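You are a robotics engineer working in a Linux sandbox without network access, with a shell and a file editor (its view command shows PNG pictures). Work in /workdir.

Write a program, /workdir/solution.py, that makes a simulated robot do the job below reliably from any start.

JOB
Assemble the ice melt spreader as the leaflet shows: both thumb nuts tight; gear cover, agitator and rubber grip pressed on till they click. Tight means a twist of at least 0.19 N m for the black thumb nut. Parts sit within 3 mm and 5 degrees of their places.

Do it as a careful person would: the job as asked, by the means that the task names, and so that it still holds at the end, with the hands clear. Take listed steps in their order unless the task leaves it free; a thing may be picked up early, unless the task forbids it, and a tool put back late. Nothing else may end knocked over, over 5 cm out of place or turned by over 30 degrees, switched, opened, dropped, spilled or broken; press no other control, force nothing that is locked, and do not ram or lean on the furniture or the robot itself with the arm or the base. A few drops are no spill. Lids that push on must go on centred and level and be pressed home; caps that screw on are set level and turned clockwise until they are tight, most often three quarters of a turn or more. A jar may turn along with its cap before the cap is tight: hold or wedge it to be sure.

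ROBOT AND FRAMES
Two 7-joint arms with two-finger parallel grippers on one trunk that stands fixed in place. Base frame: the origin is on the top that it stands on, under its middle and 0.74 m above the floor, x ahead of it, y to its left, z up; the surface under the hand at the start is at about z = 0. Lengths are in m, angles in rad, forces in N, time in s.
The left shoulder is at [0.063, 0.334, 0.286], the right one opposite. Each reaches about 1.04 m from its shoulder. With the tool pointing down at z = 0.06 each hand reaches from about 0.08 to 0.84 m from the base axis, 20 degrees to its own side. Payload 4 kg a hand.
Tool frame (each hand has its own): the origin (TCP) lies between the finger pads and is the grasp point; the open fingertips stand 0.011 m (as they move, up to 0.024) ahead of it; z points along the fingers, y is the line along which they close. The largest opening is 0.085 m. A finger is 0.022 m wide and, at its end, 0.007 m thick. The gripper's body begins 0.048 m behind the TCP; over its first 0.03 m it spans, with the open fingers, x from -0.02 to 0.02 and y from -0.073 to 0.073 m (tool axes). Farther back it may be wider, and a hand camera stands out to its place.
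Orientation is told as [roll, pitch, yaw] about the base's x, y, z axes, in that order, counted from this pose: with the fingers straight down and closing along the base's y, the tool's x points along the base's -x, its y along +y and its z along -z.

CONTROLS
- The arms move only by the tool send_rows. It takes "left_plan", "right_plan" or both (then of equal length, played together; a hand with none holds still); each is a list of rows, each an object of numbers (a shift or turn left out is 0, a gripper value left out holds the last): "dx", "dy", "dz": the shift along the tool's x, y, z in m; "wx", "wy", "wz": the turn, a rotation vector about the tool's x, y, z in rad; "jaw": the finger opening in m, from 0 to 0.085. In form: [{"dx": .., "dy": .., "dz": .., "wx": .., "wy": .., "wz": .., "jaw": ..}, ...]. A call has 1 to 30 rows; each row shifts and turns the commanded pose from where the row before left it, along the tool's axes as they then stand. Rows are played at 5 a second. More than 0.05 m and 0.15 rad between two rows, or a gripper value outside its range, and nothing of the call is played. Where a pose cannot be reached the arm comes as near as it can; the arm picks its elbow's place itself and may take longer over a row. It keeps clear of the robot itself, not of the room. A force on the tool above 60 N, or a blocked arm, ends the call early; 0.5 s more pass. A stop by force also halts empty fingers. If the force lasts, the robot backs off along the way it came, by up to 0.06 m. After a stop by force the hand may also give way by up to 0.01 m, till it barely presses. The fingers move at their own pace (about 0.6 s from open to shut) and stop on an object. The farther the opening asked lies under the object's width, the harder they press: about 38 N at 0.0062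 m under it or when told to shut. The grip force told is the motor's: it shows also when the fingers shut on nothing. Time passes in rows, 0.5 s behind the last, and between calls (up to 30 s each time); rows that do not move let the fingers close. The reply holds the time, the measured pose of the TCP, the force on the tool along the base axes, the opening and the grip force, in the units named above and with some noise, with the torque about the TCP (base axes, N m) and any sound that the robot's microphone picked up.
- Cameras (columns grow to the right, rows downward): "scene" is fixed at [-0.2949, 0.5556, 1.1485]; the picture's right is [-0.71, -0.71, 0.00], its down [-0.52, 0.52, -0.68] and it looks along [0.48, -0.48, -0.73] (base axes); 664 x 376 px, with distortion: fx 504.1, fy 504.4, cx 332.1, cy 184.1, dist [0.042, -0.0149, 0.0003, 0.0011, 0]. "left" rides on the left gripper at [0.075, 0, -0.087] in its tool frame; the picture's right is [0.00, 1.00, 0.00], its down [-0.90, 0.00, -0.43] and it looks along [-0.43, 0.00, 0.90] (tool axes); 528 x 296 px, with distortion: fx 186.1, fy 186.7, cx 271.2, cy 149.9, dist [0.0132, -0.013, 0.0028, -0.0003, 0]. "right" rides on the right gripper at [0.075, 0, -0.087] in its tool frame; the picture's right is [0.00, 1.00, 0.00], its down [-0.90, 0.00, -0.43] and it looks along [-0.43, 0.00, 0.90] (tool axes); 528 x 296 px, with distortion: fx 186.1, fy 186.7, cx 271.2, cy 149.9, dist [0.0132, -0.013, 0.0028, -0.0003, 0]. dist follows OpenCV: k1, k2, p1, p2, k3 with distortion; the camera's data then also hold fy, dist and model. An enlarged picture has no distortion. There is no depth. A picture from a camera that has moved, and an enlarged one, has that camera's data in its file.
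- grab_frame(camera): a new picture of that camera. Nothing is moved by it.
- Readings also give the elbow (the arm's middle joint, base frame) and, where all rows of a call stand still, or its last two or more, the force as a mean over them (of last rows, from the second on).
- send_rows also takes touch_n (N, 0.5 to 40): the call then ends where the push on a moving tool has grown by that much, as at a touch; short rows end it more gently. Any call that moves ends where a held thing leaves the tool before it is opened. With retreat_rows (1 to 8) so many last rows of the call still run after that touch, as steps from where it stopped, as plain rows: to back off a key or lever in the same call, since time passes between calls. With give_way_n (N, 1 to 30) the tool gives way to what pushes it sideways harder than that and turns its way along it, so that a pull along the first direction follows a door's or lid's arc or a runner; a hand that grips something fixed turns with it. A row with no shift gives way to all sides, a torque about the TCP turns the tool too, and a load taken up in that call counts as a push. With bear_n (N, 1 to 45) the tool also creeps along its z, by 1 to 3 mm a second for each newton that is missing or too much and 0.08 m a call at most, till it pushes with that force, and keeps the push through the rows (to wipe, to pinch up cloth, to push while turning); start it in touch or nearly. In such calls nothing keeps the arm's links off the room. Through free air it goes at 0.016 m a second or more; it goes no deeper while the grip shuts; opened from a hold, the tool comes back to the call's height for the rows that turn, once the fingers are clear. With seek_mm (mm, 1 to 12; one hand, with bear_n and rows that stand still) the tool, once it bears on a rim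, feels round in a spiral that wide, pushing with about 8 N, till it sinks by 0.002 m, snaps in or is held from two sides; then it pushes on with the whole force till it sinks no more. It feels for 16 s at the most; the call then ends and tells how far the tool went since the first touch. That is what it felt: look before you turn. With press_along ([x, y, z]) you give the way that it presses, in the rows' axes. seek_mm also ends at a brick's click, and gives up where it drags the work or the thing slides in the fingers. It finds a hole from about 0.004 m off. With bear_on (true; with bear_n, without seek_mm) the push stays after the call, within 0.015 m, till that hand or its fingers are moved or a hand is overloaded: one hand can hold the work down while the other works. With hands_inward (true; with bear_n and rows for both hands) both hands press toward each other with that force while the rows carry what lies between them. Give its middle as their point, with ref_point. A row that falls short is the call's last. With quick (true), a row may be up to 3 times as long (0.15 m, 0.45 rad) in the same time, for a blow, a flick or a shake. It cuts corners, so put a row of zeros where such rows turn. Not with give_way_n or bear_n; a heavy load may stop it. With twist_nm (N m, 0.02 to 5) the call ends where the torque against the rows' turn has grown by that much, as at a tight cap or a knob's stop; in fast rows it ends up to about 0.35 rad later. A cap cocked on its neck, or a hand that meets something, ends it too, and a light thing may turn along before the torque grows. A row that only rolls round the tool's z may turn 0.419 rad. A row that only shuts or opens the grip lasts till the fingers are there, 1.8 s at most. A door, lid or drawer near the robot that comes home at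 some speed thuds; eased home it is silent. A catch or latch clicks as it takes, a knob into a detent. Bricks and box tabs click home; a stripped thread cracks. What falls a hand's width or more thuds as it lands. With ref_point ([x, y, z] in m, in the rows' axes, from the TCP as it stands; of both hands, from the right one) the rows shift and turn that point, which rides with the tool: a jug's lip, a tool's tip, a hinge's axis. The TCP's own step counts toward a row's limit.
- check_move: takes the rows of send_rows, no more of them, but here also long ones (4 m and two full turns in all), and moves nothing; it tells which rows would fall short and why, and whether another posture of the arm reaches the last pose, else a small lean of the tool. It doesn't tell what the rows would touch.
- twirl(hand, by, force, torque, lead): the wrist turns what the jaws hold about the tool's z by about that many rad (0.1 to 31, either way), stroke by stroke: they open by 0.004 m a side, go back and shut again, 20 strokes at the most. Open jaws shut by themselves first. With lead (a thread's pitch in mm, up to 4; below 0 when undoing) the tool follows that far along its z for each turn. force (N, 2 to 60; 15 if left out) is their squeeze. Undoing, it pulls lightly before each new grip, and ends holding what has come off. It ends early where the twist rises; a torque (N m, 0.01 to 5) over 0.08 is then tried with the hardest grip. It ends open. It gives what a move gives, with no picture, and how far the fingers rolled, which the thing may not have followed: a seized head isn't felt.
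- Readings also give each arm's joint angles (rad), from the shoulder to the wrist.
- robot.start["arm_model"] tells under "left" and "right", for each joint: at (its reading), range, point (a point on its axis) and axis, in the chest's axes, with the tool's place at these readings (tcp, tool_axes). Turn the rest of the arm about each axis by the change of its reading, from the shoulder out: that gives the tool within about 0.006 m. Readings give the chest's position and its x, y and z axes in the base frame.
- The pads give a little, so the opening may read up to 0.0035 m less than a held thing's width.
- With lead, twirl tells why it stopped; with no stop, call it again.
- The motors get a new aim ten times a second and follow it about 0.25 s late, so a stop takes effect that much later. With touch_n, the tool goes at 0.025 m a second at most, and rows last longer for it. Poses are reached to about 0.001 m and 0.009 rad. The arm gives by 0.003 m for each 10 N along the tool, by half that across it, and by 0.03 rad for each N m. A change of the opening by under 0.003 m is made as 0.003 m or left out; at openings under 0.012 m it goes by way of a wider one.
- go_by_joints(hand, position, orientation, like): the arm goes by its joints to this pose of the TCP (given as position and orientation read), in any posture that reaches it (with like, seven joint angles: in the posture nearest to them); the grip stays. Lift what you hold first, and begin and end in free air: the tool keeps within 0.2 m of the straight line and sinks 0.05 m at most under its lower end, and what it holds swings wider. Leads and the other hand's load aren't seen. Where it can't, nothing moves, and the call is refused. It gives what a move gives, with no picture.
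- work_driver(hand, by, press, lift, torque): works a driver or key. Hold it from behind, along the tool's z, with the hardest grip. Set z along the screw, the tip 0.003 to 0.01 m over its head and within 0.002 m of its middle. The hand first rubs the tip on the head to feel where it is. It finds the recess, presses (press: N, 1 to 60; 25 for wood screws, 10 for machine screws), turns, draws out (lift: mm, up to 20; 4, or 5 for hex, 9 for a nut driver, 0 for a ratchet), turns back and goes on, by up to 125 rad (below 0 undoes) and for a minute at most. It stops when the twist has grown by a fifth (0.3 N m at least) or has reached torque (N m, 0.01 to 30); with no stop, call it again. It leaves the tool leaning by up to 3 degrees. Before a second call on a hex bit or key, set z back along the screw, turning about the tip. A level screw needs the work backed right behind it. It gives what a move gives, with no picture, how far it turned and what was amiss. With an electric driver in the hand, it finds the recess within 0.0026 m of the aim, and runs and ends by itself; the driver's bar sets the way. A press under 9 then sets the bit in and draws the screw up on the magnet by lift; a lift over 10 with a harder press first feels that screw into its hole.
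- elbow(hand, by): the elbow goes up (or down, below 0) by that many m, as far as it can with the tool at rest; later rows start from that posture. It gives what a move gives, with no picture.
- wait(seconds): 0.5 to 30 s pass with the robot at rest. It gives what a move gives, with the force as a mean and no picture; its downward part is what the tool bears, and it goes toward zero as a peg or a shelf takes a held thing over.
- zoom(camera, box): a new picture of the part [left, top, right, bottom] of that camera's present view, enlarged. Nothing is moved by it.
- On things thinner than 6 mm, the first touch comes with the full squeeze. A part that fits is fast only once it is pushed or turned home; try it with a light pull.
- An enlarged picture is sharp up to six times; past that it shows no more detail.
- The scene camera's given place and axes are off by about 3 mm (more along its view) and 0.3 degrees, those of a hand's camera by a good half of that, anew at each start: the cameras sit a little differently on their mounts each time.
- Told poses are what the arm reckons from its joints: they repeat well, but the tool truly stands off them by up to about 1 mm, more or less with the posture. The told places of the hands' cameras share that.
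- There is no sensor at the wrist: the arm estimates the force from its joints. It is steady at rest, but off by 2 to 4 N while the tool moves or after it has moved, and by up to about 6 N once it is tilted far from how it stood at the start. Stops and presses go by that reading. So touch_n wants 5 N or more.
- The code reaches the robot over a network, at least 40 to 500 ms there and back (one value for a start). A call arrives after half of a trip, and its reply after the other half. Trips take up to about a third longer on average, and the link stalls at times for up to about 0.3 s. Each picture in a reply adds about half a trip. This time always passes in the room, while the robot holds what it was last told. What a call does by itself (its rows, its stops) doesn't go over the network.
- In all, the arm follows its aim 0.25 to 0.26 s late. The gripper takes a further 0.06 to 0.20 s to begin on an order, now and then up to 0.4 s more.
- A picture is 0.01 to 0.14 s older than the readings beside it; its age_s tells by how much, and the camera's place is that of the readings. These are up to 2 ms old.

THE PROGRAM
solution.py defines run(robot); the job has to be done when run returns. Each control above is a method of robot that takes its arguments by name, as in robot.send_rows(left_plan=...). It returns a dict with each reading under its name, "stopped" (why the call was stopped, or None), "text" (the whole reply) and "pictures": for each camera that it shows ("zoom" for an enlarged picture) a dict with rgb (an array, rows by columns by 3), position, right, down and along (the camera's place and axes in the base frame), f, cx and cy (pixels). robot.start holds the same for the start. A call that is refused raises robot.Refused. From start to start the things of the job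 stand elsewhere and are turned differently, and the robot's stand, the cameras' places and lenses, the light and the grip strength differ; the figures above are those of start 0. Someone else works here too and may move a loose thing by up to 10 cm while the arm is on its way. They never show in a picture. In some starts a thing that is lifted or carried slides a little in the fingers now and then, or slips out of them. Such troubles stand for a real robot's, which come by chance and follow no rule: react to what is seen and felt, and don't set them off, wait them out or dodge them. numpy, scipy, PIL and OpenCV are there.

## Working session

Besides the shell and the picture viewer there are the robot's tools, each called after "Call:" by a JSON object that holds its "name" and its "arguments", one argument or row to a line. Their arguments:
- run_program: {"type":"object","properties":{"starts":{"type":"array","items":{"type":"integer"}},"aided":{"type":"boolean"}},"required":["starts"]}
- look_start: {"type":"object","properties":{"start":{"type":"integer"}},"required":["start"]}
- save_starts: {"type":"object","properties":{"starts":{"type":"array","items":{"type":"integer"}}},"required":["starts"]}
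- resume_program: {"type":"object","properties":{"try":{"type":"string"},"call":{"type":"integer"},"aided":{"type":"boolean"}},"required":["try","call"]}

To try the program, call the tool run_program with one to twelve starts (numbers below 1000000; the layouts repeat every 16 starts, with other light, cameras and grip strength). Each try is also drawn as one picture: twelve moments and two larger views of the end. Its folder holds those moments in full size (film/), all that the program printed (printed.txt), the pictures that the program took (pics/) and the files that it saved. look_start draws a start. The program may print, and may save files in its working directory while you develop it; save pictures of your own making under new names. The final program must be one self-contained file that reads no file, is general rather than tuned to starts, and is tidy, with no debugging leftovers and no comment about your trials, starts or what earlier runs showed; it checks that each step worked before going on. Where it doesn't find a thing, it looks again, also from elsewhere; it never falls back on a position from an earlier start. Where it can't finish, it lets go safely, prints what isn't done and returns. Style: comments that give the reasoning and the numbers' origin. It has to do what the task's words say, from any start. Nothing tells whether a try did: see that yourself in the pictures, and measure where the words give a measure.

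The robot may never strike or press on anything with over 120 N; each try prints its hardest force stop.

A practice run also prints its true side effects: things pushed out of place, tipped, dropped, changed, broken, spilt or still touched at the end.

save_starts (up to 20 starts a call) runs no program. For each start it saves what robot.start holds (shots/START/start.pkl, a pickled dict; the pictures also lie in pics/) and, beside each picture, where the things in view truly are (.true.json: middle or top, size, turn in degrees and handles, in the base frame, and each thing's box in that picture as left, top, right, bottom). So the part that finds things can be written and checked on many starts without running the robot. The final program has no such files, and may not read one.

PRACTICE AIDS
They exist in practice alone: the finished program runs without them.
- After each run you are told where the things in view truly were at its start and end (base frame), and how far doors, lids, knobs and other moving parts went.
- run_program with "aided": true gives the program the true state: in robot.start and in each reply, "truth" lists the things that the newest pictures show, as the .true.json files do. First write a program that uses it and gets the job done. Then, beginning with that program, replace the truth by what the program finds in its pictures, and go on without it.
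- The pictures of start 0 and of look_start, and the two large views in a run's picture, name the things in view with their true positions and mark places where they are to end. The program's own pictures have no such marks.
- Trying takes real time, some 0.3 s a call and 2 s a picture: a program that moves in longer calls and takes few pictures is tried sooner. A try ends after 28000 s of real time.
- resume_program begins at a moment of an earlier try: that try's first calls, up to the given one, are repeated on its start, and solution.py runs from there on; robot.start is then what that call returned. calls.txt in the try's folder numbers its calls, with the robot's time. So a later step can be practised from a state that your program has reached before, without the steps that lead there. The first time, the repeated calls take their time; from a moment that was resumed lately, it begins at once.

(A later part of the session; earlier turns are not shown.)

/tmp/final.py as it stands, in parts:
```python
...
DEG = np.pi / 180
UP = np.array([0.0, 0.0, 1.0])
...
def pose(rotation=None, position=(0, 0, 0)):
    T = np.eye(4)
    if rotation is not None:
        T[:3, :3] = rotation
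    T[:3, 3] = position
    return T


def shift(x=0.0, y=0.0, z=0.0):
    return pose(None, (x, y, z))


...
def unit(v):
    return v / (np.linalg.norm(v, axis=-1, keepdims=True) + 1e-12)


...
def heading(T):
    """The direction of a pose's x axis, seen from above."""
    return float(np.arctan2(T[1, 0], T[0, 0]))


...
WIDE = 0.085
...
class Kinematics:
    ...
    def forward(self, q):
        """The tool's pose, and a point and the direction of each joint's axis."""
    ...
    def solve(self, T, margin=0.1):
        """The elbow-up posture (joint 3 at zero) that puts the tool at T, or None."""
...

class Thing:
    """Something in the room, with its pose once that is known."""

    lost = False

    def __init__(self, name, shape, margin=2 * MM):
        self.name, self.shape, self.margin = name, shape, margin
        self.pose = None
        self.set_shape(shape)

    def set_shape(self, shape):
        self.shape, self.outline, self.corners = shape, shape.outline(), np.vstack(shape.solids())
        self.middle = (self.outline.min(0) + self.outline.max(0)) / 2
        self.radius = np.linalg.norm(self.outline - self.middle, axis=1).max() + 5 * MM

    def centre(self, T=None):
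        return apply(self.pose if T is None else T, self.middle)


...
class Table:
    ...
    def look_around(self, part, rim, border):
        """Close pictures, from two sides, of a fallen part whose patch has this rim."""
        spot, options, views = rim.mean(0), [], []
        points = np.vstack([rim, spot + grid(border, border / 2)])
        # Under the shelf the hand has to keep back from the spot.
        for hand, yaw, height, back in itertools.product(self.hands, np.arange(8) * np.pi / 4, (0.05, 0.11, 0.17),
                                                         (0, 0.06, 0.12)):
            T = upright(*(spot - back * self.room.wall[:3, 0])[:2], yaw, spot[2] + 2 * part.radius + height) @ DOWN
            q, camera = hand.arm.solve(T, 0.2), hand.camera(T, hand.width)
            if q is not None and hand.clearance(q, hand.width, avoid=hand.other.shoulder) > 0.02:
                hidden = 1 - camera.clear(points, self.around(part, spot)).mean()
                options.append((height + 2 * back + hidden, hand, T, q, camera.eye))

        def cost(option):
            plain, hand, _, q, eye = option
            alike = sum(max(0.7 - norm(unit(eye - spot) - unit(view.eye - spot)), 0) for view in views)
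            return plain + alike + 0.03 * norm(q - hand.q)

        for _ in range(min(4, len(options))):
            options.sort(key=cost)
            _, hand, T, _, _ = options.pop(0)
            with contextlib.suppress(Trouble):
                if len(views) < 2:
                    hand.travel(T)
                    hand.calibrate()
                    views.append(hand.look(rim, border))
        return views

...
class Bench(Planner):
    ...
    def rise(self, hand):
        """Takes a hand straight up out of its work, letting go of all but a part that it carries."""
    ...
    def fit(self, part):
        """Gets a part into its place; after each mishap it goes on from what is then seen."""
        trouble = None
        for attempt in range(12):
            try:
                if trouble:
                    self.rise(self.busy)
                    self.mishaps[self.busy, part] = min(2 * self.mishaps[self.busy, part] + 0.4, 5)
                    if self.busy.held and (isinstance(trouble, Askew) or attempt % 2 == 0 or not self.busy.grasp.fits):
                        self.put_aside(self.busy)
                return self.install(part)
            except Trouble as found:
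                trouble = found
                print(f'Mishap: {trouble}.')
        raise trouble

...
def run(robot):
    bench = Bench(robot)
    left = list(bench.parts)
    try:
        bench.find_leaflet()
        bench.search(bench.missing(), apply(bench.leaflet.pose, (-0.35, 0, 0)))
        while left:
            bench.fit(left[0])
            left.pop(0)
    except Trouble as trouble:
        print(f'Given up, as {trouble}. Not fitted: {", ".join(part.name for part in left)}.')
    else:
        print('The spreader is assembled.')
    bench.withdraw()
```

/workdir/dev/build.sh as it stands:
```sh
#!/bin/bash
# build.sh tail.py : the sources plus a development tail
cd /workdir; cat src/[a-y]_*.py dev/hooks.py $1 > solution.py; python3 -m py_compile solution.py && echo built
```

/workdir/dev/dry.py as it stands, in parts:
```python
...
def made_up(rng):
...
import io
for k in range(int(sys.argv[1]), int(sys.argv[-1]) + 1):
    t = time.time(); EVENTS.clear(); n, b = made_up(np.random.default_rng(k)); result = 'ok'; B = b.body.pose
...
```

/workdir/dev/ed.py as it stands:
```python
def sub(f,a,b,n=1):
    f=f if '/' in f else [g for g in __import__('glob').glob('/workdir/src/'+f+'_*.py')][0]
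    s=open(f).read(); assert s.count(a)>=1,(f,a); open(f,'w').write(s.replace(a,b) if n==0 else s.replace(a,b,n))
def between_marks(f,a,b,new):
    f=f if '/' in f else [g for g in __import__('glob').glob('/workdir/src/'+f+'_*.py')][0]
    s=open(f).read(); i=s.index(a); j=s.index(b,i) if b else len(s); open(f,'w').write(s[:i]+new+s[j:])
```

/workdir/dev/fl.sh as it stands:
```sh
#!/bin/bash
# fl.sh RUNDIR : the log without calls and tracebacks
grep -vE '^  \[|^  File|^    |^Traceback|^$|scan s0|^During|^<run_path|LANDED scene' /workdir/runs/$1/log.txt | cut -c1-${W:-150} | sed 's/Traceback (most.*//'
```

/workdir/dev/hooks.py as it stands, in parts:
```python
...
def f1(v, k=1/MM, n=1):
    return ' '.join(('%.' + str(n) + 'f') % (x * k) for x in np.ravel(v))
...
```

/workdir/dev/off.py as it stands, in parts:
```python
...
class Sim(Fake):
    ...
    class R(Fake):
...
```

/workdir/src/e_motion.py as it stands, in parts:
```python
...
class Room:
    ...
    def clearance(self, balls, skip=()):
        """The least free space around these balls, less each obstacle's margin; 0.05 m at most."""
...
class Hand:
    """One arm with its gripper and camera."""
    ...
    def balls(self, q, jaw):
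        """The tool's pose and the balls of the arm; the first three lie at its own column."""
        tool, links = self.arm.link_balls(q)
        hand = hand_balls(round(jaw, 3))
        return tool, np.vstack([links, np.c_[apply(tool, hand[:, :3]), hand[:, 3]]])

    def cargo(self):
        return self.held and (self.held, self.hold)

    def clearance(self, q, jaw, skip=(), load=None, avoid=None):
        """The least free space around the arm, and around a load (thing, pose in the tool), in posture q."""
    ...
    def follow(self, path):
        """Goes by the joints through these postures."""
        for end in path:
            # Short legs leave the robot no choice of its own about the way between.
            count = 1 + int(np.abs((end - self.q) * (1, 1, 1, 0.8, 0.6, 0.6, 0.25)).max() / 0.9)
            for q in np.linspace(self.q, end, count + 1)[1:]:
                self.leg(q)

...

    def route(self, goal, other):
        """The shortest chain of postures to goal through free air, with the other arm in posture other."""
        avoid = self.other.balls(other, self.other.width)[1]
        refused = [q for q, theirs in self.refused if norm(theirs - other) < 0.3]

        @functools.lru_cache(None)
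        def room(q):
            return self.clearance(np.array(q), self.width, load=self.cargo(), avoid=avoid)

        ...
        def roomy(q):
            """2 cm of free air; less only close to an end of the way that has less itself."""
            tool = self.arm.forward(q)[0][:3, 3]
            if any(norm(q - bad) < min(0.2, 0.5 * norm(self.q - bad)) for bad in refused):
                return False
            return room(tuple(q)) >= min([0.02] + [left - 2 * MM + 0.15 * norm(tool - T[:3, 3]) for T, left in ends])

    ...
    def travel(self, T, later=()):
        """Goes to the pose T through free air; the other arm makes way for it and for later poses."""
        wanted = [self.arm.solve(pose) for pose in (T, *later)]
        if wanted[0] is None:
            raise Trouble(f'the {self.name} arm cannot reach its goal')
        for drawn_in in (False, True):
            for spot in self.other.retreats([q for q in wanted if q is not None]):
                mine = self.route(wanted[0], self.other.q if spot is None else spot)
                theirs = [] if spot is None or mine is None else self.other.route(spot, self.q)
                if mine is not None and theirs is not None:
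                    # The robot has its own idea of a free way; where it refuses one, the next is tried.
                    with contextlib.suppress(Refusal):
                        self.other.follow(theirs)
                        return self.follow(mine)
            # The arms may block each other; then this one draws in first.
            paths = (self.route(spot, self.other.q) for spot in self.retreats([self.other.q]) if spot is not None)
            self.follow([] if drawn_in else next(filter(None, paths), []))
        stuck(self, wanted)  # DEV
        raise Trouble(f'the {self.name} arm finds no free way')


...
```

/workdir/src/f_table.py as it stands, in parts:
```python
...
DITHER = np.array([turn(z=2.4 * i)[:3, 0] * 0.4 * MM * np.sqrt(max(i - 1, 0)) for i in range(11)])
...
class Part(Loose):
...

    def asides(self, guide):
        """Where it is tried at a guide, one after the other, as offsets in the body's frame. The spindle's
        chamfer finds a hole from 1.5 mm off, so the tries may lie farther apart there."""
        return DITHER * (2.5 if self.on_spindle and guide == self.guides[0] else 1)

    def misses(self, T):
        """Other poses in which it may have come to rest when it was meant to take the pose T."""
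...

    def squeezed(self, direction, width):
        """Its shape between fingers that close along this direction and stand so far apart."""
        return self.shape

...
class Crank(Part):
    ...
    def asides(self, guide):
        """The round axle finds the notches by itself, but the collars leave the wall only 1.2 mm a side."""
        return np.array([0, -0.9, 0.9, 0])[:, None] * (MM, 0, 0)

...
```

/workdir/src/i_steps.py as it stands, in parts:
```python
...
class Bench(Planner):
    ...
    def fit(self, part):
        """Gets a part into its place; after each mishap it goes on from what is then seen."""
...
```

```bash
cd /workdir && cat > /tmp/t.py <<'EOF'
import sys
src=open('/workdir/dev/dry.py').read()
exec(src[:src.index('for k in range(int(sys.argv[1])')])
class Stop(Exception): pass
n,b=made_up(np.random.default_rng(int(sys.argv[1])))
orig=Hand.route; R=[]
def route(self,goal,other):
    t=time.time(); r=orig(self,goal,other); R.append((self.name,f1(self.q,1,2),f1(goal,1,2),f1(other,1,2),r is not None and len(r),round(time.time()-t,1))); return r
Hand.route=route
def stuck(h,w):
    for r in R[-26:]: print(r)
    print(f1(h.tool[:3,3]), h.held and h.held.name, f1(h.other.arm.shoulder), f1(h.arm.shoulder), f1(h.other.tool[:3,3]))
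    av=h.other.balls(h.other.q,WIDE)[1]
    print('mine vs other', h.clearance(h.q,h.width,load=h.cargo(),avoid=av))
    raise Stop
try:
    for p in b.parts: b.fit(p)
except Stop: pass
EOF
(timeout 280 python3 /tmp/t.py 25 > /tmp/o1.txt &  timeout 280 python3 /tmp/t.py 22 > /tmp/o2.txt; wait); cut -c1-170 /tmp/o1.txt | tail -17;  cut -c1-170 /tmp/o2.txt | tail -22
```

```text
('right', '1.30 1.28 0.00 0.22 0.00 1.64 1.84', '0.79 -0.85 -0.00 1.70 -0.00 1.85 -0.00', '-0.00 -0.85 0.00 1.70 0.00 1.85 0.00', False, 0.9)
('right', '1.30 1.28 0.00 0.22 0.00 1.64 1.84', '-1.57 -0.85 -0.00 1.70 -0.00 1.85 -0.00', '-0.00 -0.85 0.00 1.70 0.00 1.85 0.00', False, 0.8)
('right', '1.30 1.28 0.00 0.22 0.00 1.64 1.84', '1.57 -0.85 -0.00 1.70 -0.00 1.85 -0.00', '-0.00 -0.85 0.00 1.70 0.00 1.85 0.00', False, 0.8)
('right', '1.30 1.28 0.00 0.22 0.00 1.64 1.84', '0.00 -0.35 -0.00 2.10 -0.00 1.39 -0.00', '-0.00 -0.85 0.00 1.70 0.00 1.85 0.00', False, 0.9)
('right', '1.30 1.28 0.00 0.22 0.00 1.64 1.84', '-2.36 -0.85 -0.00 1.70 -0.00 1.85 -0.00', '-0.00 -0.85 0.00 1.70 0.00 1.85 0.00', False, 0.8)
('right', '1.30 1.28 0.00 0.22 0.00 1.64 1.84', '2.36 -0.85 -0.00 1.70 -0.00 1.85 -0.00', '-0.00 -0.85 0.00 1.70 0.00 1.85 0.00', False, 0.8)
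('right', '1.30 1.28 0.00 0.22 0.00 1.64 1.84', '0.81 0.22 0.00 2.05 0.00 0.87 -1.63', '-0.00 -0.85 0.00 1.70 0.00 1.85 0.00', False, 0.9)
('right', '1.30 1.28 0.00 0.22 0.00 1.64 1.84', '0.81 0.22 0.00 2.05 0.00 0.87 -1.63', '-0.00 -0.85 0.00 1.70 0.00 1.85 0.00', False, 0.9)
('right', '1.30 1.28 0.00 0.22 0.00 1.64 1.84', '0.81 0.22 0.00 2.05 0.00 0.87 -1.63', '0.79 -0.85 0.00 1.70 0.00 1.85 0.00', False, 0.9)
('right', '1.30 1.28 0.00 0.22 0.00 1.64 1.84', '0.81 0.22 0.00 2.05 0.00 0.87 -1.63', '-0.79 -0.85 0.00 1.70 0.00 1.85 0.00', False, 0.9)
('right', '1.30 1.28 0.00 0.22 0.00 1.64 1.84', '0.81 0.22 0.00 2.05 0.00 0.87 -1.63', '-1.83 -0.35 0.00 2.10 0.00 1.39 0.00', False, 0.9)
('right', '1.30 1.28 0.00 0.22 0.00 1.64 1.84', '0.81 0.22 0.00 2.05 0.00 0.87 -1.63', '-0.00 -0.55 0.00 0.60 0.00 0.40 0.00', False, 0.9)
('right', '1.30 1.28 0.00 0.22 0.00 1.64 1.84', '0.81 0.22 0.00 2.05 0.00 0.87 -1.63', '2.36 -0.05 0.00 1.95 0.00 1.24 0.00', False, 0.9)
('right', '1.30 1.28 0.00 0.22 0.00 1.64 1.84', '0.81 0.22 0.00 2.05 0.00 0.87 -1.63', '0.79 -0.55 0.00 0.60 0.00 0.40 0.00', False, 0.9)
('right', '1.30 1.28 0.00 0.22 0.00 1.64 1.84', '0.81 0.22 0.00 2.05 0.00 0.87 -1.63', '-0.79 -0.55 0.00 0.60 0.00 0.40 0.00', False, 0.9)
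248.4 362.2 116.2 hopper deck 60.2 330.1 285.8 60.0 -329.9 285.8 112.5 328.8 491.2
mine vs other 0.030553283346120643
('left', '0.79 -0.05 0.00 1.95 0.00 1.24 0.00', '-0.00 -0.55 0.00 0.60 0.00 0.40 0.00', '0.51 0.33 0.00 1.90 -0.00 0.92 -2.24', False, 0.7)
('right', '0.51 0.33 0.00 1.90 -0.00 0.92 -2.24', '1.31 0.78 0.00 1.33 -0.00 1.04 1.25', '-0.79 -0.55 0.00 0.60 0.00 0.40 0.00', 2, 0.2)
('left', '0.79 -0.05 0.00 1.95 0.00 1.24 0.00', '-0.79 -0.55 0.00 0.60 0.00 0.40 0.00', '0.51 0.33 0.00 1.90 -0.00 0.92 -2.24', False, 0.7)
('right', '0.51 0.33 0.00 1.90 -0.00 0.92 -2.24', '1.31 0.78 0.00 1.33 -0.00 1.04 1.25', '-2.62 0.30 0.00 1.55 0.00 1.29 0.00', 2, 0.2)
('left', '0.79 -0.05 0.00 1.95 0.00 1.24 0.00', '-2.62 0.30 0.00 1.55 0.00 1.29 0.00', '0.51 0.33 0.00 1.90 -0.00 0.92 -2.24', False, 0.9)
('right', '0.51 0.33 0.00 1.90 -0.00 0.92 -2.24', '1.31 0.78 0.00 1.33 -0.00 1.04 1.25', '2.36 -0.05 0.00 1.95 0.00 1.24 0.00', 2, 0.2)
('left', '0.79 -0.05 0.00 1.95 0.00 1.24 0.00', '2.36 -0.05 0.00 1.95 0.00 1.24 0.00', '0.51 0.33 0.00 1.90 -0.00 0.92 -2.24', False, 0.8)
('right', '0.51 0.33 0.00 1.90 -0.00 0.92 -2.24', '1.31 0.78 0.00 1.33 -0.00 1.04 1.25', '2.88 0.30 0.00 1.55 0.00 1.29 0.00', 2, 0.2)
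('left', '0.79 -0.05 0.00 1.95 0.00 1.24 0.00', '2.88 0.30 0.00 1.55 0.00 1.29 0.00', '0.51 0.33 0.00 1.90 -0.00 0.92 -2.24', False, 0.9)
('right', '0.51 0.33 0.00 1.90 -0.00 0.92 -2.24', '0.00 -0.85 -0.00 1.70 -0.00 1.85 -0.00', '0.79 -0.05 0.00 1.95 0.00 1.24 0.00', 1, 0.0)
('right', '0.00 -0.85 -0.00 1.70 -0.00 1.85 -0.00', '1.31 0.78 0.00 1.33 -0.00 1.04 1.25', '-0.00 -0.55 0.00 0.60 0.00 0.40 0.00', 1, 0.1)
('left', '0.79 -0.05 0.00 1.95 0.00 1.24 0.00', '-0.00 -0.55 0.00 0.60 0.00 0.40 0.00', '0.00 -0.85 -0.00 1.70 -0.00 1.85 -0.00', False, 0.9)
('right', '0.00 -0.85 -0.00 1.70 -0.00 1.85 -0.00', '1.31 0.78 0.00 1.33 -0.00 1.04 1.25', '-0.79 -0.55 0.00 0.60 0.00 0.40 0.00', 1, 0.1)
('left', '0.79 -0.05 0.00 1.95 0.00 1.24 0.00', '-0.79 -0.55 0.00 0.60 0.00 0.40 0.00', '0.00 -0.85 -0.00 1.70 -0.00 1.85 -0.00', False, 0.8)
('right', '0.00 -0.85 -0.00 1.70 -0.00 1.85 -0.00', '1.31 0.78 0.00 1.33 -0.00 1.04 1.25', '-2.62 0.30 0.00 1.55 0.00 1.29 0.00', 1, 0.1)
('left', '0.79 -0.05 0.00 1.95 0.00 1.24 0.00', '-2.62 0.30 0.00 1.55 0.00 1.29 0.00', '0.00 -0.85 -0.00 1.70 -0.00 1.85 -0.00', False, 0.9)
('right', '0.00 -0.85 -0.00 1.70 -0.00 1.85 -0.00', '1.31 0.78 0.00 1.33 -0.00 1.04 1.25', '2.36 -0.05 0.00 1.95 0.00 1.24 0.00', 1, 0.1)
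('left', '0.79 -0.05 0.00 1.95 0.00 1.24 0.00', '2.36 -0.05 0.00 1.95 0.00 1.24 0.00', '0.00 -0.85 -0.00 1.70 -0.00 1.85 -0.00', False, 0.9)
('right', '0.00 -0.85 -0.00 1.70 -0.00 1.85 -0.00', '1.31 0.78 0.00 1.33 -0.00 1.04 1.25', '2.88 0.30 0.00 1.55 0.00 1.29 0.00', 1, 0.1)
('left', '0.79 -0.05 0.00 1.95 0.00 1.24 0.00', '2.88 0.30 0.00 1.55 0.00 1.29 0.00', '0.00 -0.85 -0.00 1.70 -0.00 1.85 -0.00', False, 0.9)
112.3 -328.9 491.1 None 59.9 329.8 285.7 59.9 -330.2 285.7 254.7 133.1 294.9
mine vs other 0.05
```

```bash
cd /workdir && python3 - <<'EOF'
s=open('/tmp/t.py').read()
s=s.replace("    for r in R[-26:]: print(r)\n","")
s=s.replace("    raise Stop","""    T=h.tool; print(f1(b.leaflet.pose[:3,3]), heading(b.leaflet.pose)/DEG)
    for back in (0.04,0.12,0.25):
        for z in (-0.04,0,0.05,0.11):
            q=h.arm.solve(shift(*back * unit((h.arm.shoulder - T[:3, 3]) * (1, 1, 0)) + z * UP) @ T)
            if q is None: print(back,z,None); continue
            qs=np.linspace(h.q,q,6)
            print(back,z,'room',f1([h.clearance(x,h.width,load=h.cargo()) for x in qs],n=0),'| other',f1([h.clearance(x,h.width,load=h.cargo(),avoid=av) for x in qs],n=0),'| z',f1([h.arm.forward(x)[0][2,3] for x in qs],n=0))
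    raise Stop""")
open('/tmp/t.py','w').write(s)
EOF
timeout 280 python3 /tmp/t.py 25
```

```text
248.4 362.2 116.2 hopper deck 60.2 330.1 285.8 60.0 -329.9 285.8 112.5 328.8 491.2
mine vs other 0.030553283346120643
515.0 129.5 0.0 45.0
0.04 -0.04 room 35 33 31 28 25 22 | other 31 31 31 28 25 22 | z 116 108 100 92 84 76
0.04 0 room 35 33 30 27 25 22 | other 31 29 27 25 23 20 | z 116 117 117 117 117 116
0.04 0.05 room 35 32 30 27 25 22 | other 31 27 20 13 8 3 | z 116 127 137 147 157 166
0.04 0.11 room 35 32 27 12 5 7 | other 31 21 11 5 3 6 | z 116 139 161 183 205 226
0.12 -0.04 room 35 30 25 19 20 29 | other 31 29 25 19 20 29 | z 116 109 101 92 84 76
0.12 0 room 35 30 25 19 20 33 | other 31 27 23 16 11 16 | z 116 118 119 119 118 116
0.12 0.05 room 35 29 24 19 20 33 | other 31 24 13 5 5 17 | z 116 129 141 151 160 166
0.12 0.11 room 35 29 24 18 20 33 | other 31 17 4 -3 3 21 | z 116 143 167 190 209 226
0.25 -0.04 room 35 27 19 27 31 30 | other 31 27 19 21 31 30 | z 116 109 100 91 83 76
0.25 0 room 35 27 19 28 42 50 | other 31 24 14 12 41 50 | z 116 121 123 123 120 116
0.25 0.05 room 35 26 18 29 50 50 | other 31 18 6 14 44 50 | z 116 135 150 161 166 166
0.25 0.11 room 35 26 18 31 50 50 | other 31 11 -2 13 45 50 | z 116 151 181 204 219 226
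```

```bash
cd /workdir && cat > /tmp/e.py <<'EOF'
import sys; sys.path.insert(0,'/workdir/dev')
from ed import *
sub('e','''    def route(self, goal, other):''','''    def route(self, goal, other, air=0.02):''')
sub('e','''            """2 cm of free air; less only close to an end of the way that has less itself."""''','''            """So much free air; less only close to an end of the way that has less itself."""''')
sub('e','''min([0.02] + [left''','''min([air] + [left''')
sub('e','''        for drawn_in in (False, True):
''','''        # Once it carries a part, no other hand can go in its stead, so in the end less air has to do.
        for attempt, air in enumerate([0.02, 0.02] + [0.01] * bool(self.held)):
''')
sub('e','''self.other.q if spot is None else spot)''','''self.other.q if spot is None else spot, air)''')
sub('e','''self.follow([] if drawn_in else next''','''self.follow([] if attempt else next''')
EOF
python3 /tmp/e.py; timeout 280 python3 dev/dry.py 25 25 & (grep -n -B14 -A10 "MISHAP the rubber grip does not" <(W=170 dev/fl.sh 084_start360) | cut -c1-150; grep -n -B14 -A10 "MISHAP the rubber grip does not" <(W=170 dev/fl.sh 084_start364) | cut -c1-150); wait
```

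```text
253-  seen h 82.1 off -0.9 -2.6 rot -2.9 2.0 -1.5
254-  83 touch h 81.4 off -1.0 -0.6 rot 0.1 0.1 0.4
255-  83 touch h 81.5 off 0.9 -0.6 rot 0.1 0.1 -0.2
256-  83 touch h 81.5 off -0.3 0.3 rot 0.1 0.1 0.3
257-n160 body s0.78 d -0.1 0.1 -0.3 r 0.1 0.0 -0.0
258-n161 hold s0.92 d 0.0 -0.0 0.0 r 0.6 0.2 0.8
259-  seen h 81.3 off -0.4 0.1 rot -0.1 0.2 -0.7
260-  83 free h 81.0 off -0.7 -0.9 rot 0.5 -0.3 -0.1
261-  83 touch h 81.1 off 0.2 0.3 rot 0.5 -0.1 -0.1
262-  83 free h 81.1 off -0.4 0.6 rot -0.1 0.2 -0.1
263-n162 body s0.77 d 0.0 0.0 -0.5 r 0.1 -0.0 -0.2
264-n163 hold s0.93 d 0.0 -0.0 0.0 r 1.0 0.2 1.2
265-  seen h 81.3 off -0.3 0.4 rot -0.0 0.2 -0.5
266-  83 touch h 81.4 off 0.2 -1.2 rot 0.0 0.2 0.0
267:MISHAP the rubber grip does not go on 
268-n164 hold s0.92 d -0.0 -0.1 -0.0 r 0.5 0.2 0.5
269-n165 body s0.77 d -0.1 -0.1 -0.6 r 0.1 -0.0 0.3
270-n166 body s0.78 d -0.1 0.1 -0.4 r 0.1 -0.0 -0.1
271-  83 touch h 81.4 off 0.1 -0.2 rot 0.0 0.0 0.2
272-n167 body s0.78 d -0.2 -0.0 -0.6 r 0.1 -0.0 -0.0
273-n168 hold s0.94 d -0.0 -0.0 0.1 r 1.2 0.1 1.4
274-  seen h 81.3 off 0.2 -0.4 rot 0.2 0.1 -0.9
275-  83 touch h 81.2 off 0.1 0.1 rot 0.2 0.1 -0.2
276-  83 touch h 81.3 off -0.1 -0.7 rot -0.3 0.0 -0.2
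277-  83 touch h 81.5 off 0.2 -0.0 rot 0.2 0.2 0.3
269-  seen h 83.3 off -0.4 0.0 rot -0.8 -0.1 0.0
270-  83 touch h 83.1 off -0.4 0.9 rot 0.2 -0.0 -0.2
271-  83 touch h 83.4 off 0.5 -1.1 rot -0.1 0.3 -0.3
272-  83 free h 80.5 off 0.9 1.6 rot 0.5 -0.6 0.1
273-n165 body s0.74 d 0.6 0.3 0.1 r -0.1 -0.1 -0.6
274-n166 hold s0.93 d -0.6 -0.0 1.6 r 1.1 -1.8 0.4
275-  seen h 80.5 off 0.9 1.5 rot 1.0 -0.6 0.7
276-  83 touch h 83.6 off -0.5 -0.6 rot -0.0 -0.3 0.2
277-  83 touch h 80.7 off 0.9 1.8 rot 0.1 -0.0 -0.0
278-  83 touch h 81.1 off 0.5 1.5 rot 0.0 -0.4 -0.0
279-n167 body s0.75 d -0.4 -0.4 0.2 r -0.1 -0.1 0.4
280-n168 hold s0.93 d -0.5 -0.1 1.3 r 1.2 -1.6 0.3
281-  seen h 81.0 off 0.9 1.9 rot -0.2 -0.5 -0.5
282-  83 touch h 83.4 off 1.0 -1.1 rot 0.2 -0.0 0.6
283:MISHAP the rubber grip does not go on 
284-n169 hold s0.90 d -0.4 -0.0 0.7 r 0.8 -0.9 0.1
285-n170 body s0.76 d -0.2 -0.1 0.3 r 0.0 -0.0 0.2
286-n171 body s0.74 d 0.1 0.1 0.2 r 0.0 -0.0 -0.0
287-  83 touch h 81.7 off 0.6 1.3 rot 0.1 -0.5 -0.0
288-n172 body s0.77 d 0.2 0.5 0.2 r -0.1 -0.1 -0.5
289-n173 hold s0.91 d -0.7 -0.1 1.8 r 1.0 -2.2 0.3
290-  seen h 81.7 off 0.5 0.9 rot 1.4 -1.0 -0.0
291-  83 touch h 81.0 off 0.7 1.5 rot 0.2 0.2 0.1
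292-  83 touch h 83.6 off -0.0 -0.8 rot 0.1 0.3 0.1
293-  83 touch h 80.6 off 0.8 1.7 rot -0.3 0.0 0.1
25 stand 8 body 365 -138 -152 ok max 2.5   46s
```

```bash
cd /workdir && for s in 360 364; do W=130 dev/fl.sh 084_start$s | sed -n '/== rubber grip/,/== hopper:/p' | grep -v "^n[0-9]* body" | cut -c1-110; done; for f in runs/08[034]_start*/log.txt; do echo -n "$(echo $f | cut -c15-17):$(grep -c '^  83 ' $f) "; done
```

```text
== rubber grip: right, tilt 45 cost 0.5
n149 rubber grip s0.74 d -0.1 0.1 -1.6 r 0.2 -0.1 -0.1
  flip lead 0.09 793 -178 13 yaw 77
n150 rubber grip s0.82 d -0.4 0.1 0.2 r 0.5 -0.1 0.1
n151 rubber grip s0.94 d 0.0 0.0 0.1 r 0.2 -0.1 -0.1
width 24.9 of 28.0
n152 gripped s0.68 d -0.0 -0.1 0.1 r 0.1 -0.1 -0.1
n153 hold s0.72 d -0.2 0.2 0.3 r -0.4 -0.2 -0.4
  83 touch h 81.3 off -0.1 0.4 rot 0.2 0.2 -0.1
n157 hold SLID s0.82 d -5.9 -0.2 4.2 r -0.3 -6.4 0.1
  seen h 82.4 off 3.8 6.0 rot 5.8 -2.9 -0.5
  83 touch h 85.2 off 0.2 0.0 rot -0.1 -0.4 -0.1
  83 touch h 85.5 off -0.0 -1.2 rot -0.2 0.1 -0.0
  83 touch h 85.3 off 0.7 -0.2 rot 0.0 -0.0 -0.0
n159 hold SLID s0.93 d 4.5 0.0 0.8 r 0.8 3.4 1.3
  seen h 82.1 off -0.9 -2.6 rot -2.9 2.0 -1.5
  83 touch h 81.4 off -1.0 -0.6 rot 0.1 0.1 0.4
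  83 touch h 81.5 off 0.9 -0.6 rot 0.1 0.1 -0.2
  83 touch h 81.5 off -0.3 0.3 rot 0.1 0.1 0.3
n161 hold s0.92 d 0.0 -0.0 0.0 r 0.6 0.2 0.8
  seen h 81.3 off -0.4 0.1 rot -0.1 0.2 -0.7
  83 free h 81.0 off -0.7 -0.9 rot 0.5 -0.3 -0.1
  83 touch h 81.1 off 0.2 0.3 rot 0.5 -0.1 -0.1
  83 free h 81.1 off -0.4 0.6 rot -0.1 0.2 -0.1
n163 hold s0.93 d 0.0 -0.0 0.0 r 1.0 0.2 1.2
  seen h 81.3 off -0.3 0.4 rot -0.0 0.2 -0.5
  83 touch h 81.4 off 0.2 -1.2 rot 0.0 0.2 0.0
MISHAP the rubber grip does not go on 
n164 hold s0.92 d -0.0 -0.1 -0.0 r 0.5 0.2 0.5
  83 touch h 81.4 off 0.1 -0.2 rot 0.0 0.0 0.2
n168 hold s0.94 d -0.0 -0.0 0.1 r 1.2 0.1 1.4
  seen h 81.3 off 0.2 -0.4 rot 0.2 0.1 -0.9
  83 touch h 81.2 off 0.1 0.1 rot 0.2 0.1 -0.2
  83 touch h 81.3 off -0.1 -0.7 rot -0.3 0.0 -0.2
  83 touch h 81.5 off 0.2 -0.0 rot 0.2 0.2 0.3
n170 hold s0.93 d -0.1 -0.0 0.1 r 1.6 0.1 1.9
  seen h 81.6 off -0.1 -0.3 rot 0.2 0.2 -0.2
  83 touch h 81.3 off -0.9 -0.2 rot 0.3 0.2 0.3
  83 touch h 81.4 off 0.5 -0.2 rot -0.2 0.1 -0.3
  83 free h 79.4 off 0.8 1.7 rot 0.1 -0.4 0.2
seat h 69.8 off 1.1 2.8 rot 0.6 -0.2 0.3
pressed 20 True h -1.9 off 0.9 1.5 rot 0.8 0.2 0.3
n172 check s0.95 d 0.3 -0.6 -0.3 r -1.2 0.4 -0.0
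checked 0.7 -0.0 -0.3 rot -1.0 -0.8 -0.0
== hopper: right, tilt 0 cost 0.0
== rubber grip: right, tilt 25 cost 2.0
n152 rubber grip s0.79 d 2.9 -1.2 -0.1 r -0.3 0.2 0.1
  flip lead -0.02 462 -347 15 yaw -118
MISHAP the rubber grip lies the other way round 
== rubber grip: left, tilt 46 cost 1.2
n153 rubber grip s0.85 d -1.4 0.0 0.0 r -0.2 0.1 -0.2
  flip lead -0.06 461 -347 14 yaw -118
MISHAP the rubber grip lies the other way round 
== rubber grip: right, tilt 24 cost 2.4
n154 rubber grip s0.87 d 1.0 -0.4 0.0 r -0.2 0.1 0.2
  flip lead 0.13 462 -348 14 yaw -118
n155 rubber grip s0.88 d -0.1 0.0 -0.1 r -0.1 0.1 0.1
n156 rubber grip s0.93 d -0.0 0.1 0.4 r 0.2 -0.1 0.0
width 25.2 of 28.0
n157 gripped s0.97 d 0.6 -0.4 0.6 r 0.1 -0.4 -0.2
n158 hold s0.97 d -0.7 -0.2 1.5 r 0.5 -1.7 -0.2
  83 touch h 83.6 off 0.0 0.0 rot -0.0 -0.1 -0.3
n162 hold s0.92 d -0.6 0.0 1.7 r 1.1 -1.8 0.4
  seen h 83.3 off 0.1 0.0 rot 0.3 -0.1 -1.0
  83 touch h 83.3 off -1.0 0.5 rot 0.0 0.2 0.2
  83 touch h 83.6 off 0.7 0.1 rot 0.3 -0.2 0.2
  83 touch h 83.2 off 0.0 0.5 rot -0.3 -0.2 0.2
n164 hold s0.87 d -0.4 0.0 1.1 r 1.3 -1.3 0.4
  seen h 83.3 off -0.4 0.0 rot -0.8 -0.1 0.0
  83 touch h 83.1 off -0.4 0.9 rot 0.2 -0.0 -0.2
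  83 touch h 83.4 off 0.5 -1.1 rot -0.1 0.3 -0.3
  83 free h 80.5 off 0.9 1.6 rot 0.5 -0.6 0.1
n166 hold s0.93 d -0.6 -0.0 1.6 r 1.1 -1.8 0.4
  seen h 80.5 off 0.9 1.5 rot 1.0 -0.6 0.7
  83 touch h 83.6 off -0.5 -0.6 rot -0.0 -0.3 0.2
  83 touch h 80.7 off 0.9 1.8 rot 0.1 -0.0 -0.0
  83 touch h 81.1 off 0.5 1.5 rot 0.0 -0.4 -0.0
n168 hold s0.93 d -0.5 -0.1 1.3 r 1.2 -1.6 0.3
  seen h 81.0 off 0.9 1.9 rot -0.2 -0.5 -0.5
  83 touch h 83.4 off 1.0 -1.1 rot 0.2 -0.0 0.6
MISHAP the rubber grip does not go on 
n169 hold s0.90 d -0.4 -0.0 0.7 r 0.8 -0.9 0.1
  83 touch h 81.7 off 0.6 1.3 rot 0.1 -0.5 -0.0
n173 hold s0.91 d -0.7 -0.1 1.8 r 1.0 -2.2 0.3
  seen h 81.7 off 0.5 0.9 rot 1.4 -1.0 -0.0
  83 touch h 81.0 off 0.7 1.5 rot 0.2 0.2 0.1
  83 touch h 83.6 off -0.0 -0.8 rot 0.1 0.3 0.1
  83 touch h 80.6 off 0.8 1.7 rot -0.3 0.0 0.1
n175 hold s0.93 d -0.7 -0.0 2.0 r 1.1 -2.3 0.4
  seen h 80.5 off 1.6 2.8 rot 0.1 -0.1 -0.7
seat h 66.4 off 1.6 2.4 rot -0.0 -0.4 -0.7
pressed 20 False h 61.4 off 1.6 2.5 rot 0.3 -0.3 -0.7
pressed 33 True h -0.6 off 1.0 2.1 rot 0.2 -0.6 -0.7
n177 check s0.91 d 0.0 -0.6 0.4 r -1.8 0.9 -0.0
checked 0.5 -0.3 0.4 rot -1.6 -1.2 -0.0
== hopper: right, tilt 0 cost 0.1
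336:1 337:1 338:0 339:6 340:1 341:0 342:2 343:2 344:2 345:2 346:2 347:1 348:4 349:7 350:5 351:5 352:1 353:1 354:1 355:5 356:1 357:2 358:4 359:5 360:18 361:4 362:3 363:2 364:15 365:0 366:4 367:1 368:3 369:4 370:1 371:5 
```

```bash
cd /workdir && for f in runs/08[034]_start*/log.txt; do s=$(echo $f | cut -c15-17); echo "$s $(grep '== rubber grip: ' $f | tail -1 | cut -d: -f2 | cut -c1-16) n$(grep -c '^  83 ' $f) | $(grep '^  83 ' $f | tail -1 | cut -c6-32) | $(sed -n '/== rubber grip/,/== hopper:/p' $f | grep '^seat' | tail -1 | cut -c1-26) | $(sed -n '/== rubber grip/,/== hopper:/p' $f | grep '^checked' | tail -1)"; done
```

```text
336  left, tilt 45 c n1 | free h 80.2 off -0.4 0.9 ro | seat h 2.2 off -0.7 0.4 ro | checked 0.6 -0.2 -0.3 rot -0.1 -0.4 0.0
337  left, tilt 45 c n1 | free h 79.8 off -0.4 -0.3 r | seat h 54.5 off 0.4 -0.3 r | checked -0.1 -0.4 -0.1 rot -0.3 1.2 0.0
338  n0 |  |  | 
339  right, tilt 29  n6 | free h 79.9 off 0.2 0.7 rot | seat h 2.2 off 0.2 0.8 rot | checked 0.0 -0.7 -0.1 rot -0.6 -0.4 -0.0
340  right, tilt 47  n1 | touch h 80.2 off -0.6 0.2 r | seat h 46.8 off -0.6 0.1 r | checked 0.5 1.2 0.1 rot 1.3 -0.2 0.0
341  n0 |  |  | 
342  right, tilt 45  n2 | free h 80.1 off -0.3 -0.3 r | seat h 49.6 off -0.3 -0.3  | checked -0.7 -1.2 -0.0 rot -1.0 0.9 0.0
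343  right, tilt 47  n2 | touch h 79.3 off -1.0 -1.2  | seat h 34.6 off -0.5 -0.6  | checked 0.3 -1.5 0.2 rot -1.1 -0.3 0.0
344  right, tilt 45  n2 | touch h 80.0 off -0.1 -0.0  | seat h 52.1 off -0.1 -0.0  | checked 0.7 -0.7 0.3 rot -0.9 -0.7 0.0
345  left, tilt 28 c n2 | touch h 80.2 off -0.2 0.2 r | seat h 1.3 off -0.1 -0.6 r | checked -0.3 -0.2 0.8 rot 0.1 -0.3 0.0
346  right, tilt 35  n2 | free h 77.8 off 0.2 1.0 rot | seat h 53.2 off -0.1 -0.1  | checked 0.1 0.5 0.2 rot 0.9 0.8 -0.0
347  right, tilt 55  n1 | free h 80.3 off 0.3 -0.2 ro | seat h 0.3 off 1.3 -0.3 ro | checked 0.0 -0.0 0.2 rot -0.7 -0.4 -0.0
348  right, tilt 25  n4 | free h 80.9 off 1.5 2.0 rot | seat h 58.9 off 0.8 1.1 ro | checked 0.6 -1.0 0.6 rot -1.4 -0.9 -0.0
349  right, tilt 26  n7 | free h 80.0 off 0.4 -1.4 ro | seat h 57.5 off 0.5 -0.6 r | checked -0.1 1.1 0.6 rot 1.7 0.4 -0.0
350  right, tilt 47  n5 | free h 77.7 off -0.7 1.5 ro | seat h 2.0 off -0.9 0.1 ro | checked 0.4 1.9 1.2 rot 0.2 -0.1 0.0
351  left, tilt 37 c n5 | free h 78.4 off -0.4 -0.5 r | seat h 1.8 off 0.0 0.3 rot | checked 1.1 0.9 0.5 rot -0.2 -1.3 0.0
352  right, tilt 35  n1 | free h 80.7 off -0.3 0.3 ro | seat h 46.0 off -2.1 -0.4  | checked -0.6 0.3 0.6 rot 0.6 0.2 0.0
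353  left, tilt 46 c n1 | free h 80.4 off 0.2 -0.3 ro | seat h 48.3 off -0.9 -0.2  | checked -0.5 -0.7 -0.1 rot -0.8 1.2 -0.0
354  right, tilt 44  n1 | free h 79.8 off -0.5 0.0 ro | seat h 0.7 off -0.0 -0.1 r | checked 0.4 -0.3 0.4 rot -0.3 -0.1 -0.0
355  right, tilt 29  n5 | free h 78.6 off -0.7 0.0 ro | seat h 2.4 off -0.3 0.4 ro | checked -0.3 0.1 -0.3 rot -0.3 0.0 -0.0
356  right, tilt 47  n1 | free h 79.1 off -0.6 0.7 ro | seat h 1.6 off -0.2 -0.1 r | checked 0.8 0.5 0.3 rot 0.7 -0.4 -0.0
357  left, tilt 44 c n2 | free h 77.5 off -0.5 -0.1 r | seat h 64.8 off -0.1 0.7 r | checked -1.0 -0.0 0.1 rot 0.1 1.6 -0.0
358  right, tilt 45  n4 | free h 79.9 off 1.5 1.2 rot | seat h 79.6 off 1.9 1.3 ro | checked -0.1 -0.9 -0.3 rot -1.1 1.1 -0.0
359  right, tilt 46  n5 | free h 79.1 off -0.6 -0.8 r | seat h 16.8 off -0.7 -0.8  | checked -0.4 -0.3 -0.2 rot -1.1 -0.5 0.0
360  right, tilt 45  n18 | free h 79.4 off 0.8 1.7 rot | seat h 69.8 off 1.1 2.8 ro | checked 0.7 -0.0 -0.3 rot -1.0 -0.8 -0.0
361  right, tilt 47  n4 | touch h 80.3 off -0.4 -0.4  | seat h 68.9 off -0.1 -0.7  | checked -0.3 0.0 0.3 rot 0.4 0.2 -0.0
362  right, tilt 35  n3 | free h 79.6 off -0.4 -1.1 r | seat h 1.8 off -0.6 -1.0 r | checked -1.1 1.0 0.2 rot 0.9 0.9 0.0
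363  right, tilt 55  n2 | touch h 79.9 off 0.4 0.5 ro | seat h 79.2 off 0.9 0.8 ro | checked 0.4 -0.0 0.8 rot 0.0 -0.5 0.0
364  right, tilt 24  n15 | touch h 80.6 off 0.8 1.7 ro | seat h 66.4 off 1.6 2.4 ro | checked 0.5 -0.3 0.4 rot -1.6 -1.2 -0.0
365  n0 |  |  | 
366  right, tilt 46  n4 | free h 80.6 off -0.3 0.6 ro | seat h 48.9 off -1.2 -0.3  | checked 0.5 2.3 0.8 rot 0.6 -0.1 0.0
367  left, tilt 35 c n1 | free h 79.5 off 0.5 -0.0 ro | seat h 1.8 off 0.2 -0.0 ro | checked 0.1 -0.3 0.5 rot 0.1 -0.7 -0.0
368  right, tilt 45  n3 | free h 79.5 off -0.7 -0.4 r | seat h 38.8 off -1.2 -0.1  | checked 0.5 0.6 0.3 rot 1.0 0.2 0.0
369  left, tilt 46 c n4 | free h 78.5 off -0.5 -0.4 r | seat h 59.0 off -0.2 0.4 r | checked -0.3 -0.3 0.0 rot -0.6 1.2 0.0
370  right, tilt 46  n1 | free h 79.2 off 0.2 -0.5 ro | seat h -0.1 off 0.3 -0.4 r | checked 1.0 -0.1 0.5 rot -0.0 -0.6 0.0
371  left, tilt 45 c n5 | free h 79.4 off -1.1 -0.0 r | seat h 60.8 off -0.7 0.1 r | checked 0.3 -0.1 0.1 rot -0.9 -0.2 0.0
```

```bash
cd /workdir && cat > /tmp/e.py <<'EOF'
import sys; sys.path.insert(0,'/workdir/dev')
from ed import *
sub('f','''    def squeezed(self, direction, width):
        """The hollow''','''    def asides(self, guide):
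        """Its mouth is so far from the fingers that its place is known to 2 mm only."""
        return DITHER * 1.7

    def squeezed(self, direction, width):
        """The hollow''')
EOF
python3 /tmp/e.py; W=150 dev/fl.sh 084_start366 | grep -B12 -A14 "MISHAP the gear spindle is turned" | cut -c1-120;  W=150 dev/fl.sh 084_start369 | grep -B5 -A14 "DROPPED" | cut -c1-190
```

```text
n50 gear spindle s0.76 d -0.1 0.2 -1.4 r 0.2 -0.4 -0.0
n51 gear spindle s0.78 d 0.2 -0.1 -0.5 r 0.1 -0.5 -0.0
width 7.7 of 8.0
n52 gripped s0.75 d -0.1 -0.1 -0.0 r -0.1 -0.0 -0.2
n53 hold s0.71 d 0.1 -0.1 0.0 r 0.8 -0.0 0.8
n54 body s0.87 d -0.4 0.5 0.3 r -0.1 -0.1 -0.0
n55 body s0.86 d -0.2 -0.0 0.3 r -0.1 -0.1 -0.1
  10 free h 5.1 off 0.1 -0.1 rot 0.1 0.2 -0.0
seat h 0.7 off -0.2 0.2 rot 0.1 0.2 -0.0
n56 body s0.88 d 0.2 0.3 0.3 r 0.0 -0.1 0.0
n57 check s0.92 d -0.2 0.0 -0.1 r -0.3 -0.2 14.4
checked -0.2 0.1 -0.1 rot -0.5 -0.0 14.4
MISHAP the gear spindle is turned 
== gear spindle: left, tilt 0 cost 0.5
n58 gear spindle s0.86 d 0.0 -0.0 0.7 r 0.2 0.1 1.2
n59 gear spindle s0.89 d -0.2 -0.2 0.5 r 0.3 -0.0 -0.2
n60 gear spindle s0.86 d -0.1 -0.2 0.6 r 0.2 -0.0 0.3
width 7.7 of 8.0
n61 gripped s0.90 d -0.1 -0.1 -0.0 r 0.1 -0.2 -0.1
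seat h 2.0 off 0.5 -1.2 rot 0.2 0.3 0.1
n62 body s0.90 d 0.2 -0.0 -0.1 r 0.0 -0.2 0.2
n63 check s0.89 d -0.0 -0.5 3.8 r 0.3 0.4 0.0
checked -0.3 -0.4 3.8 rot 0.4 0.2 0.0
== gear crank: right, tilt 1 cost 0.9
n64 gear crank s0.90 d -0.2 0.1 2.3 r 1.0 -0.1 0.2
n65 gear crank s0.89 d 0.3 0.1 1.3 r 0.3 -0.4 -0.0
n66 gear crank s0.92 d 0.3 0.1 0.2 r -0.2 -0.2 -0.0
n92 hopper deck s0.96 d 0.0 -0.0 -0.2 r 0.1 -0.1 -0.0
n93 hopper deck s0.96 d -0.0 -0.2 -0.1 r 0.2 -0.1 -0.1
width 57.7 of 57.0
n94 gripped s0.91 d 0.0 0.0 0.0 r -0.1 -0.0 -0.1
MISHAP the right arm was stopped on its way: stopped (left hand): the held thing left the tool; the commanded pose is now the measured one Traceback (
DROPPED hopper deck at 521 261 98 from body 113 359 97 ['<module>', 'run', 'fit', 'rise', 'settle']
MISHAP the hopper deck has slipped out 
n96 find spindle holder s0.43 d 0.0 0.0 0.0 r 0.0 0.0 0.0
  holder 0.43 313 652 8 yaw 22
n97 fallen hopper deck s0.95 d -2.2 1.1 -13.0 r -0.3 -0.1 -0.7
  shares 0.95 0.98 lean 0 roll -104 low 1.7 at 520 261 10
== hopper deck: left, tilt 0 cost 0.5
n98 hopper deck s0.96 d 0.7 0.0 -1.5 r 0.2 -0.2 -0.0
n99 hopper deck s0.95 d -0.0 0.2 -0.4 r 0.3 -0.2 -0.0
n100 hopper deck s0.94 d -0.1 -0.0 -0.1 r 0.2 -0.1 -0.1
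width 57.7 of 57.0
n101 gripped s0.91 d 0.5 0.2 -0.0 r -0.0 0.0 0.1
n102 hold s0.91 d 0.0 -0.0 0.0 r -0.2 0.1 -3.4
n103 body s0.76 d 0.2 -0.3 0.6 r 0.0 0.2 0.2
n104 spindle s0.86 d 0.2 0.2 -0.0 r -0.2 0.1 0.0
--
n139 flow disc s0.99 d -1.1 0.6 0.4 r -0.1 -0.0 -0.2
n140 flow disc s0.99 d 0.0 0.0 0.1 r -0.1 0.0 0.0
n141 flow disc s0.98 d 0.1 -0.1 -0.2 r 0.0 0.1 -0.3
width 16.4 of 16.6
n142 gripped s0.97 d -0.0 -0.1 0.0 r 0.3 -0.0 0.3
DROPPED flow disc at 416 1 156 from body -37 114 156 ['put_in', 'bring', 'travel', 'follow', 'leg']
MISHAP the flow disc has slipped out 
n144 find spindle holder s0.95 d 0.0 0.0 0.0 r 0.0 0.0 0.0
  holder 0.95 375 180 8 yaw -2
n145 fallen flow disc s0.95 d 8.0 -9.8 -15.3 r -0.5 -0.0 88.4
  shares 0.95 0.95 lean 0 roll -48 low -0.5 at 387 -13 9
== flow disc: left, tilt 0 cost 1.0
n146 flow disc s0.99 d 0.4 -0.5 0.6 r 0.1 -0.1 0.1
n147 flow disc s0.98 d -0.1 -0.0 0.2 r 0.1 -0.1 0.2
n148 flow disc s0.98 d -0.1 0.1 -0.3 r 0.0 -0.0 -0.2
width 16.4 of 16.6
n149 gripped s0.99 d 0.0 0.2 0.0 r -0.2 0.0 0.7
n150 hold s0.98 d 0.3 -0.0 -0.2 r -0.1 -0.2 0.4
n151 body s0.78 d -0.1 -0.3 0.3 r -0.0 0.1 -0.0
n152 spindle s0.83 d -0.2 -0.5 -0.2 r 0.2 -0.1 -0.0
```

```bash
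cd /workdir && cat > /tmp/e.py <<'EOF'
import sys; sys.path.insert(0,'/workdir/dev')
from ed import *
sub('e','''class Thing:''','''MISHAPS = (Trouble, ValueError, cv2.error)      # a picture that shows next to nothing may leave a fit without data


class Thing:''')
sub('i','except Trouble as found:','except MISHAPS as found:')
sub('i','except Trouble as trouble:','except MISHAPS as trouble:')
sub('i','''        with contextlib.suppress(Trouble):
            self.rise(hand)
            if hand.held:''','''        with contextlib.suppress(*MISHAPS):
            self.rise(hand)
            if hand.held:''')
EOF
python3 /tmp/e.py; grep -n "log('MISHAP'" src/*.py; python3 dev/final.py; dev/build.sh dev/tail0.py; rm -rf bak/src_v3; cp -r src bak/src_v3; df -h /workdir | tail -1
```

```text
src/i_steps.py:534:                log('MISHAP', trouble, traceback.format_exc())  # DEV
undefined set()
unused set()
attributes never read set()
  in twin unused set() {'T'}
  in usable unused set() {'hold'}
  in misses unused set() {'T'}
  in squeezed unused set() {'width', 'direction'}
  in asides unused set() {'guide'}
  in asides unused set() {'guide'}
2715 lines; 0 over 120
built
/dev/vda        252G   15G   67G  19% /
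```

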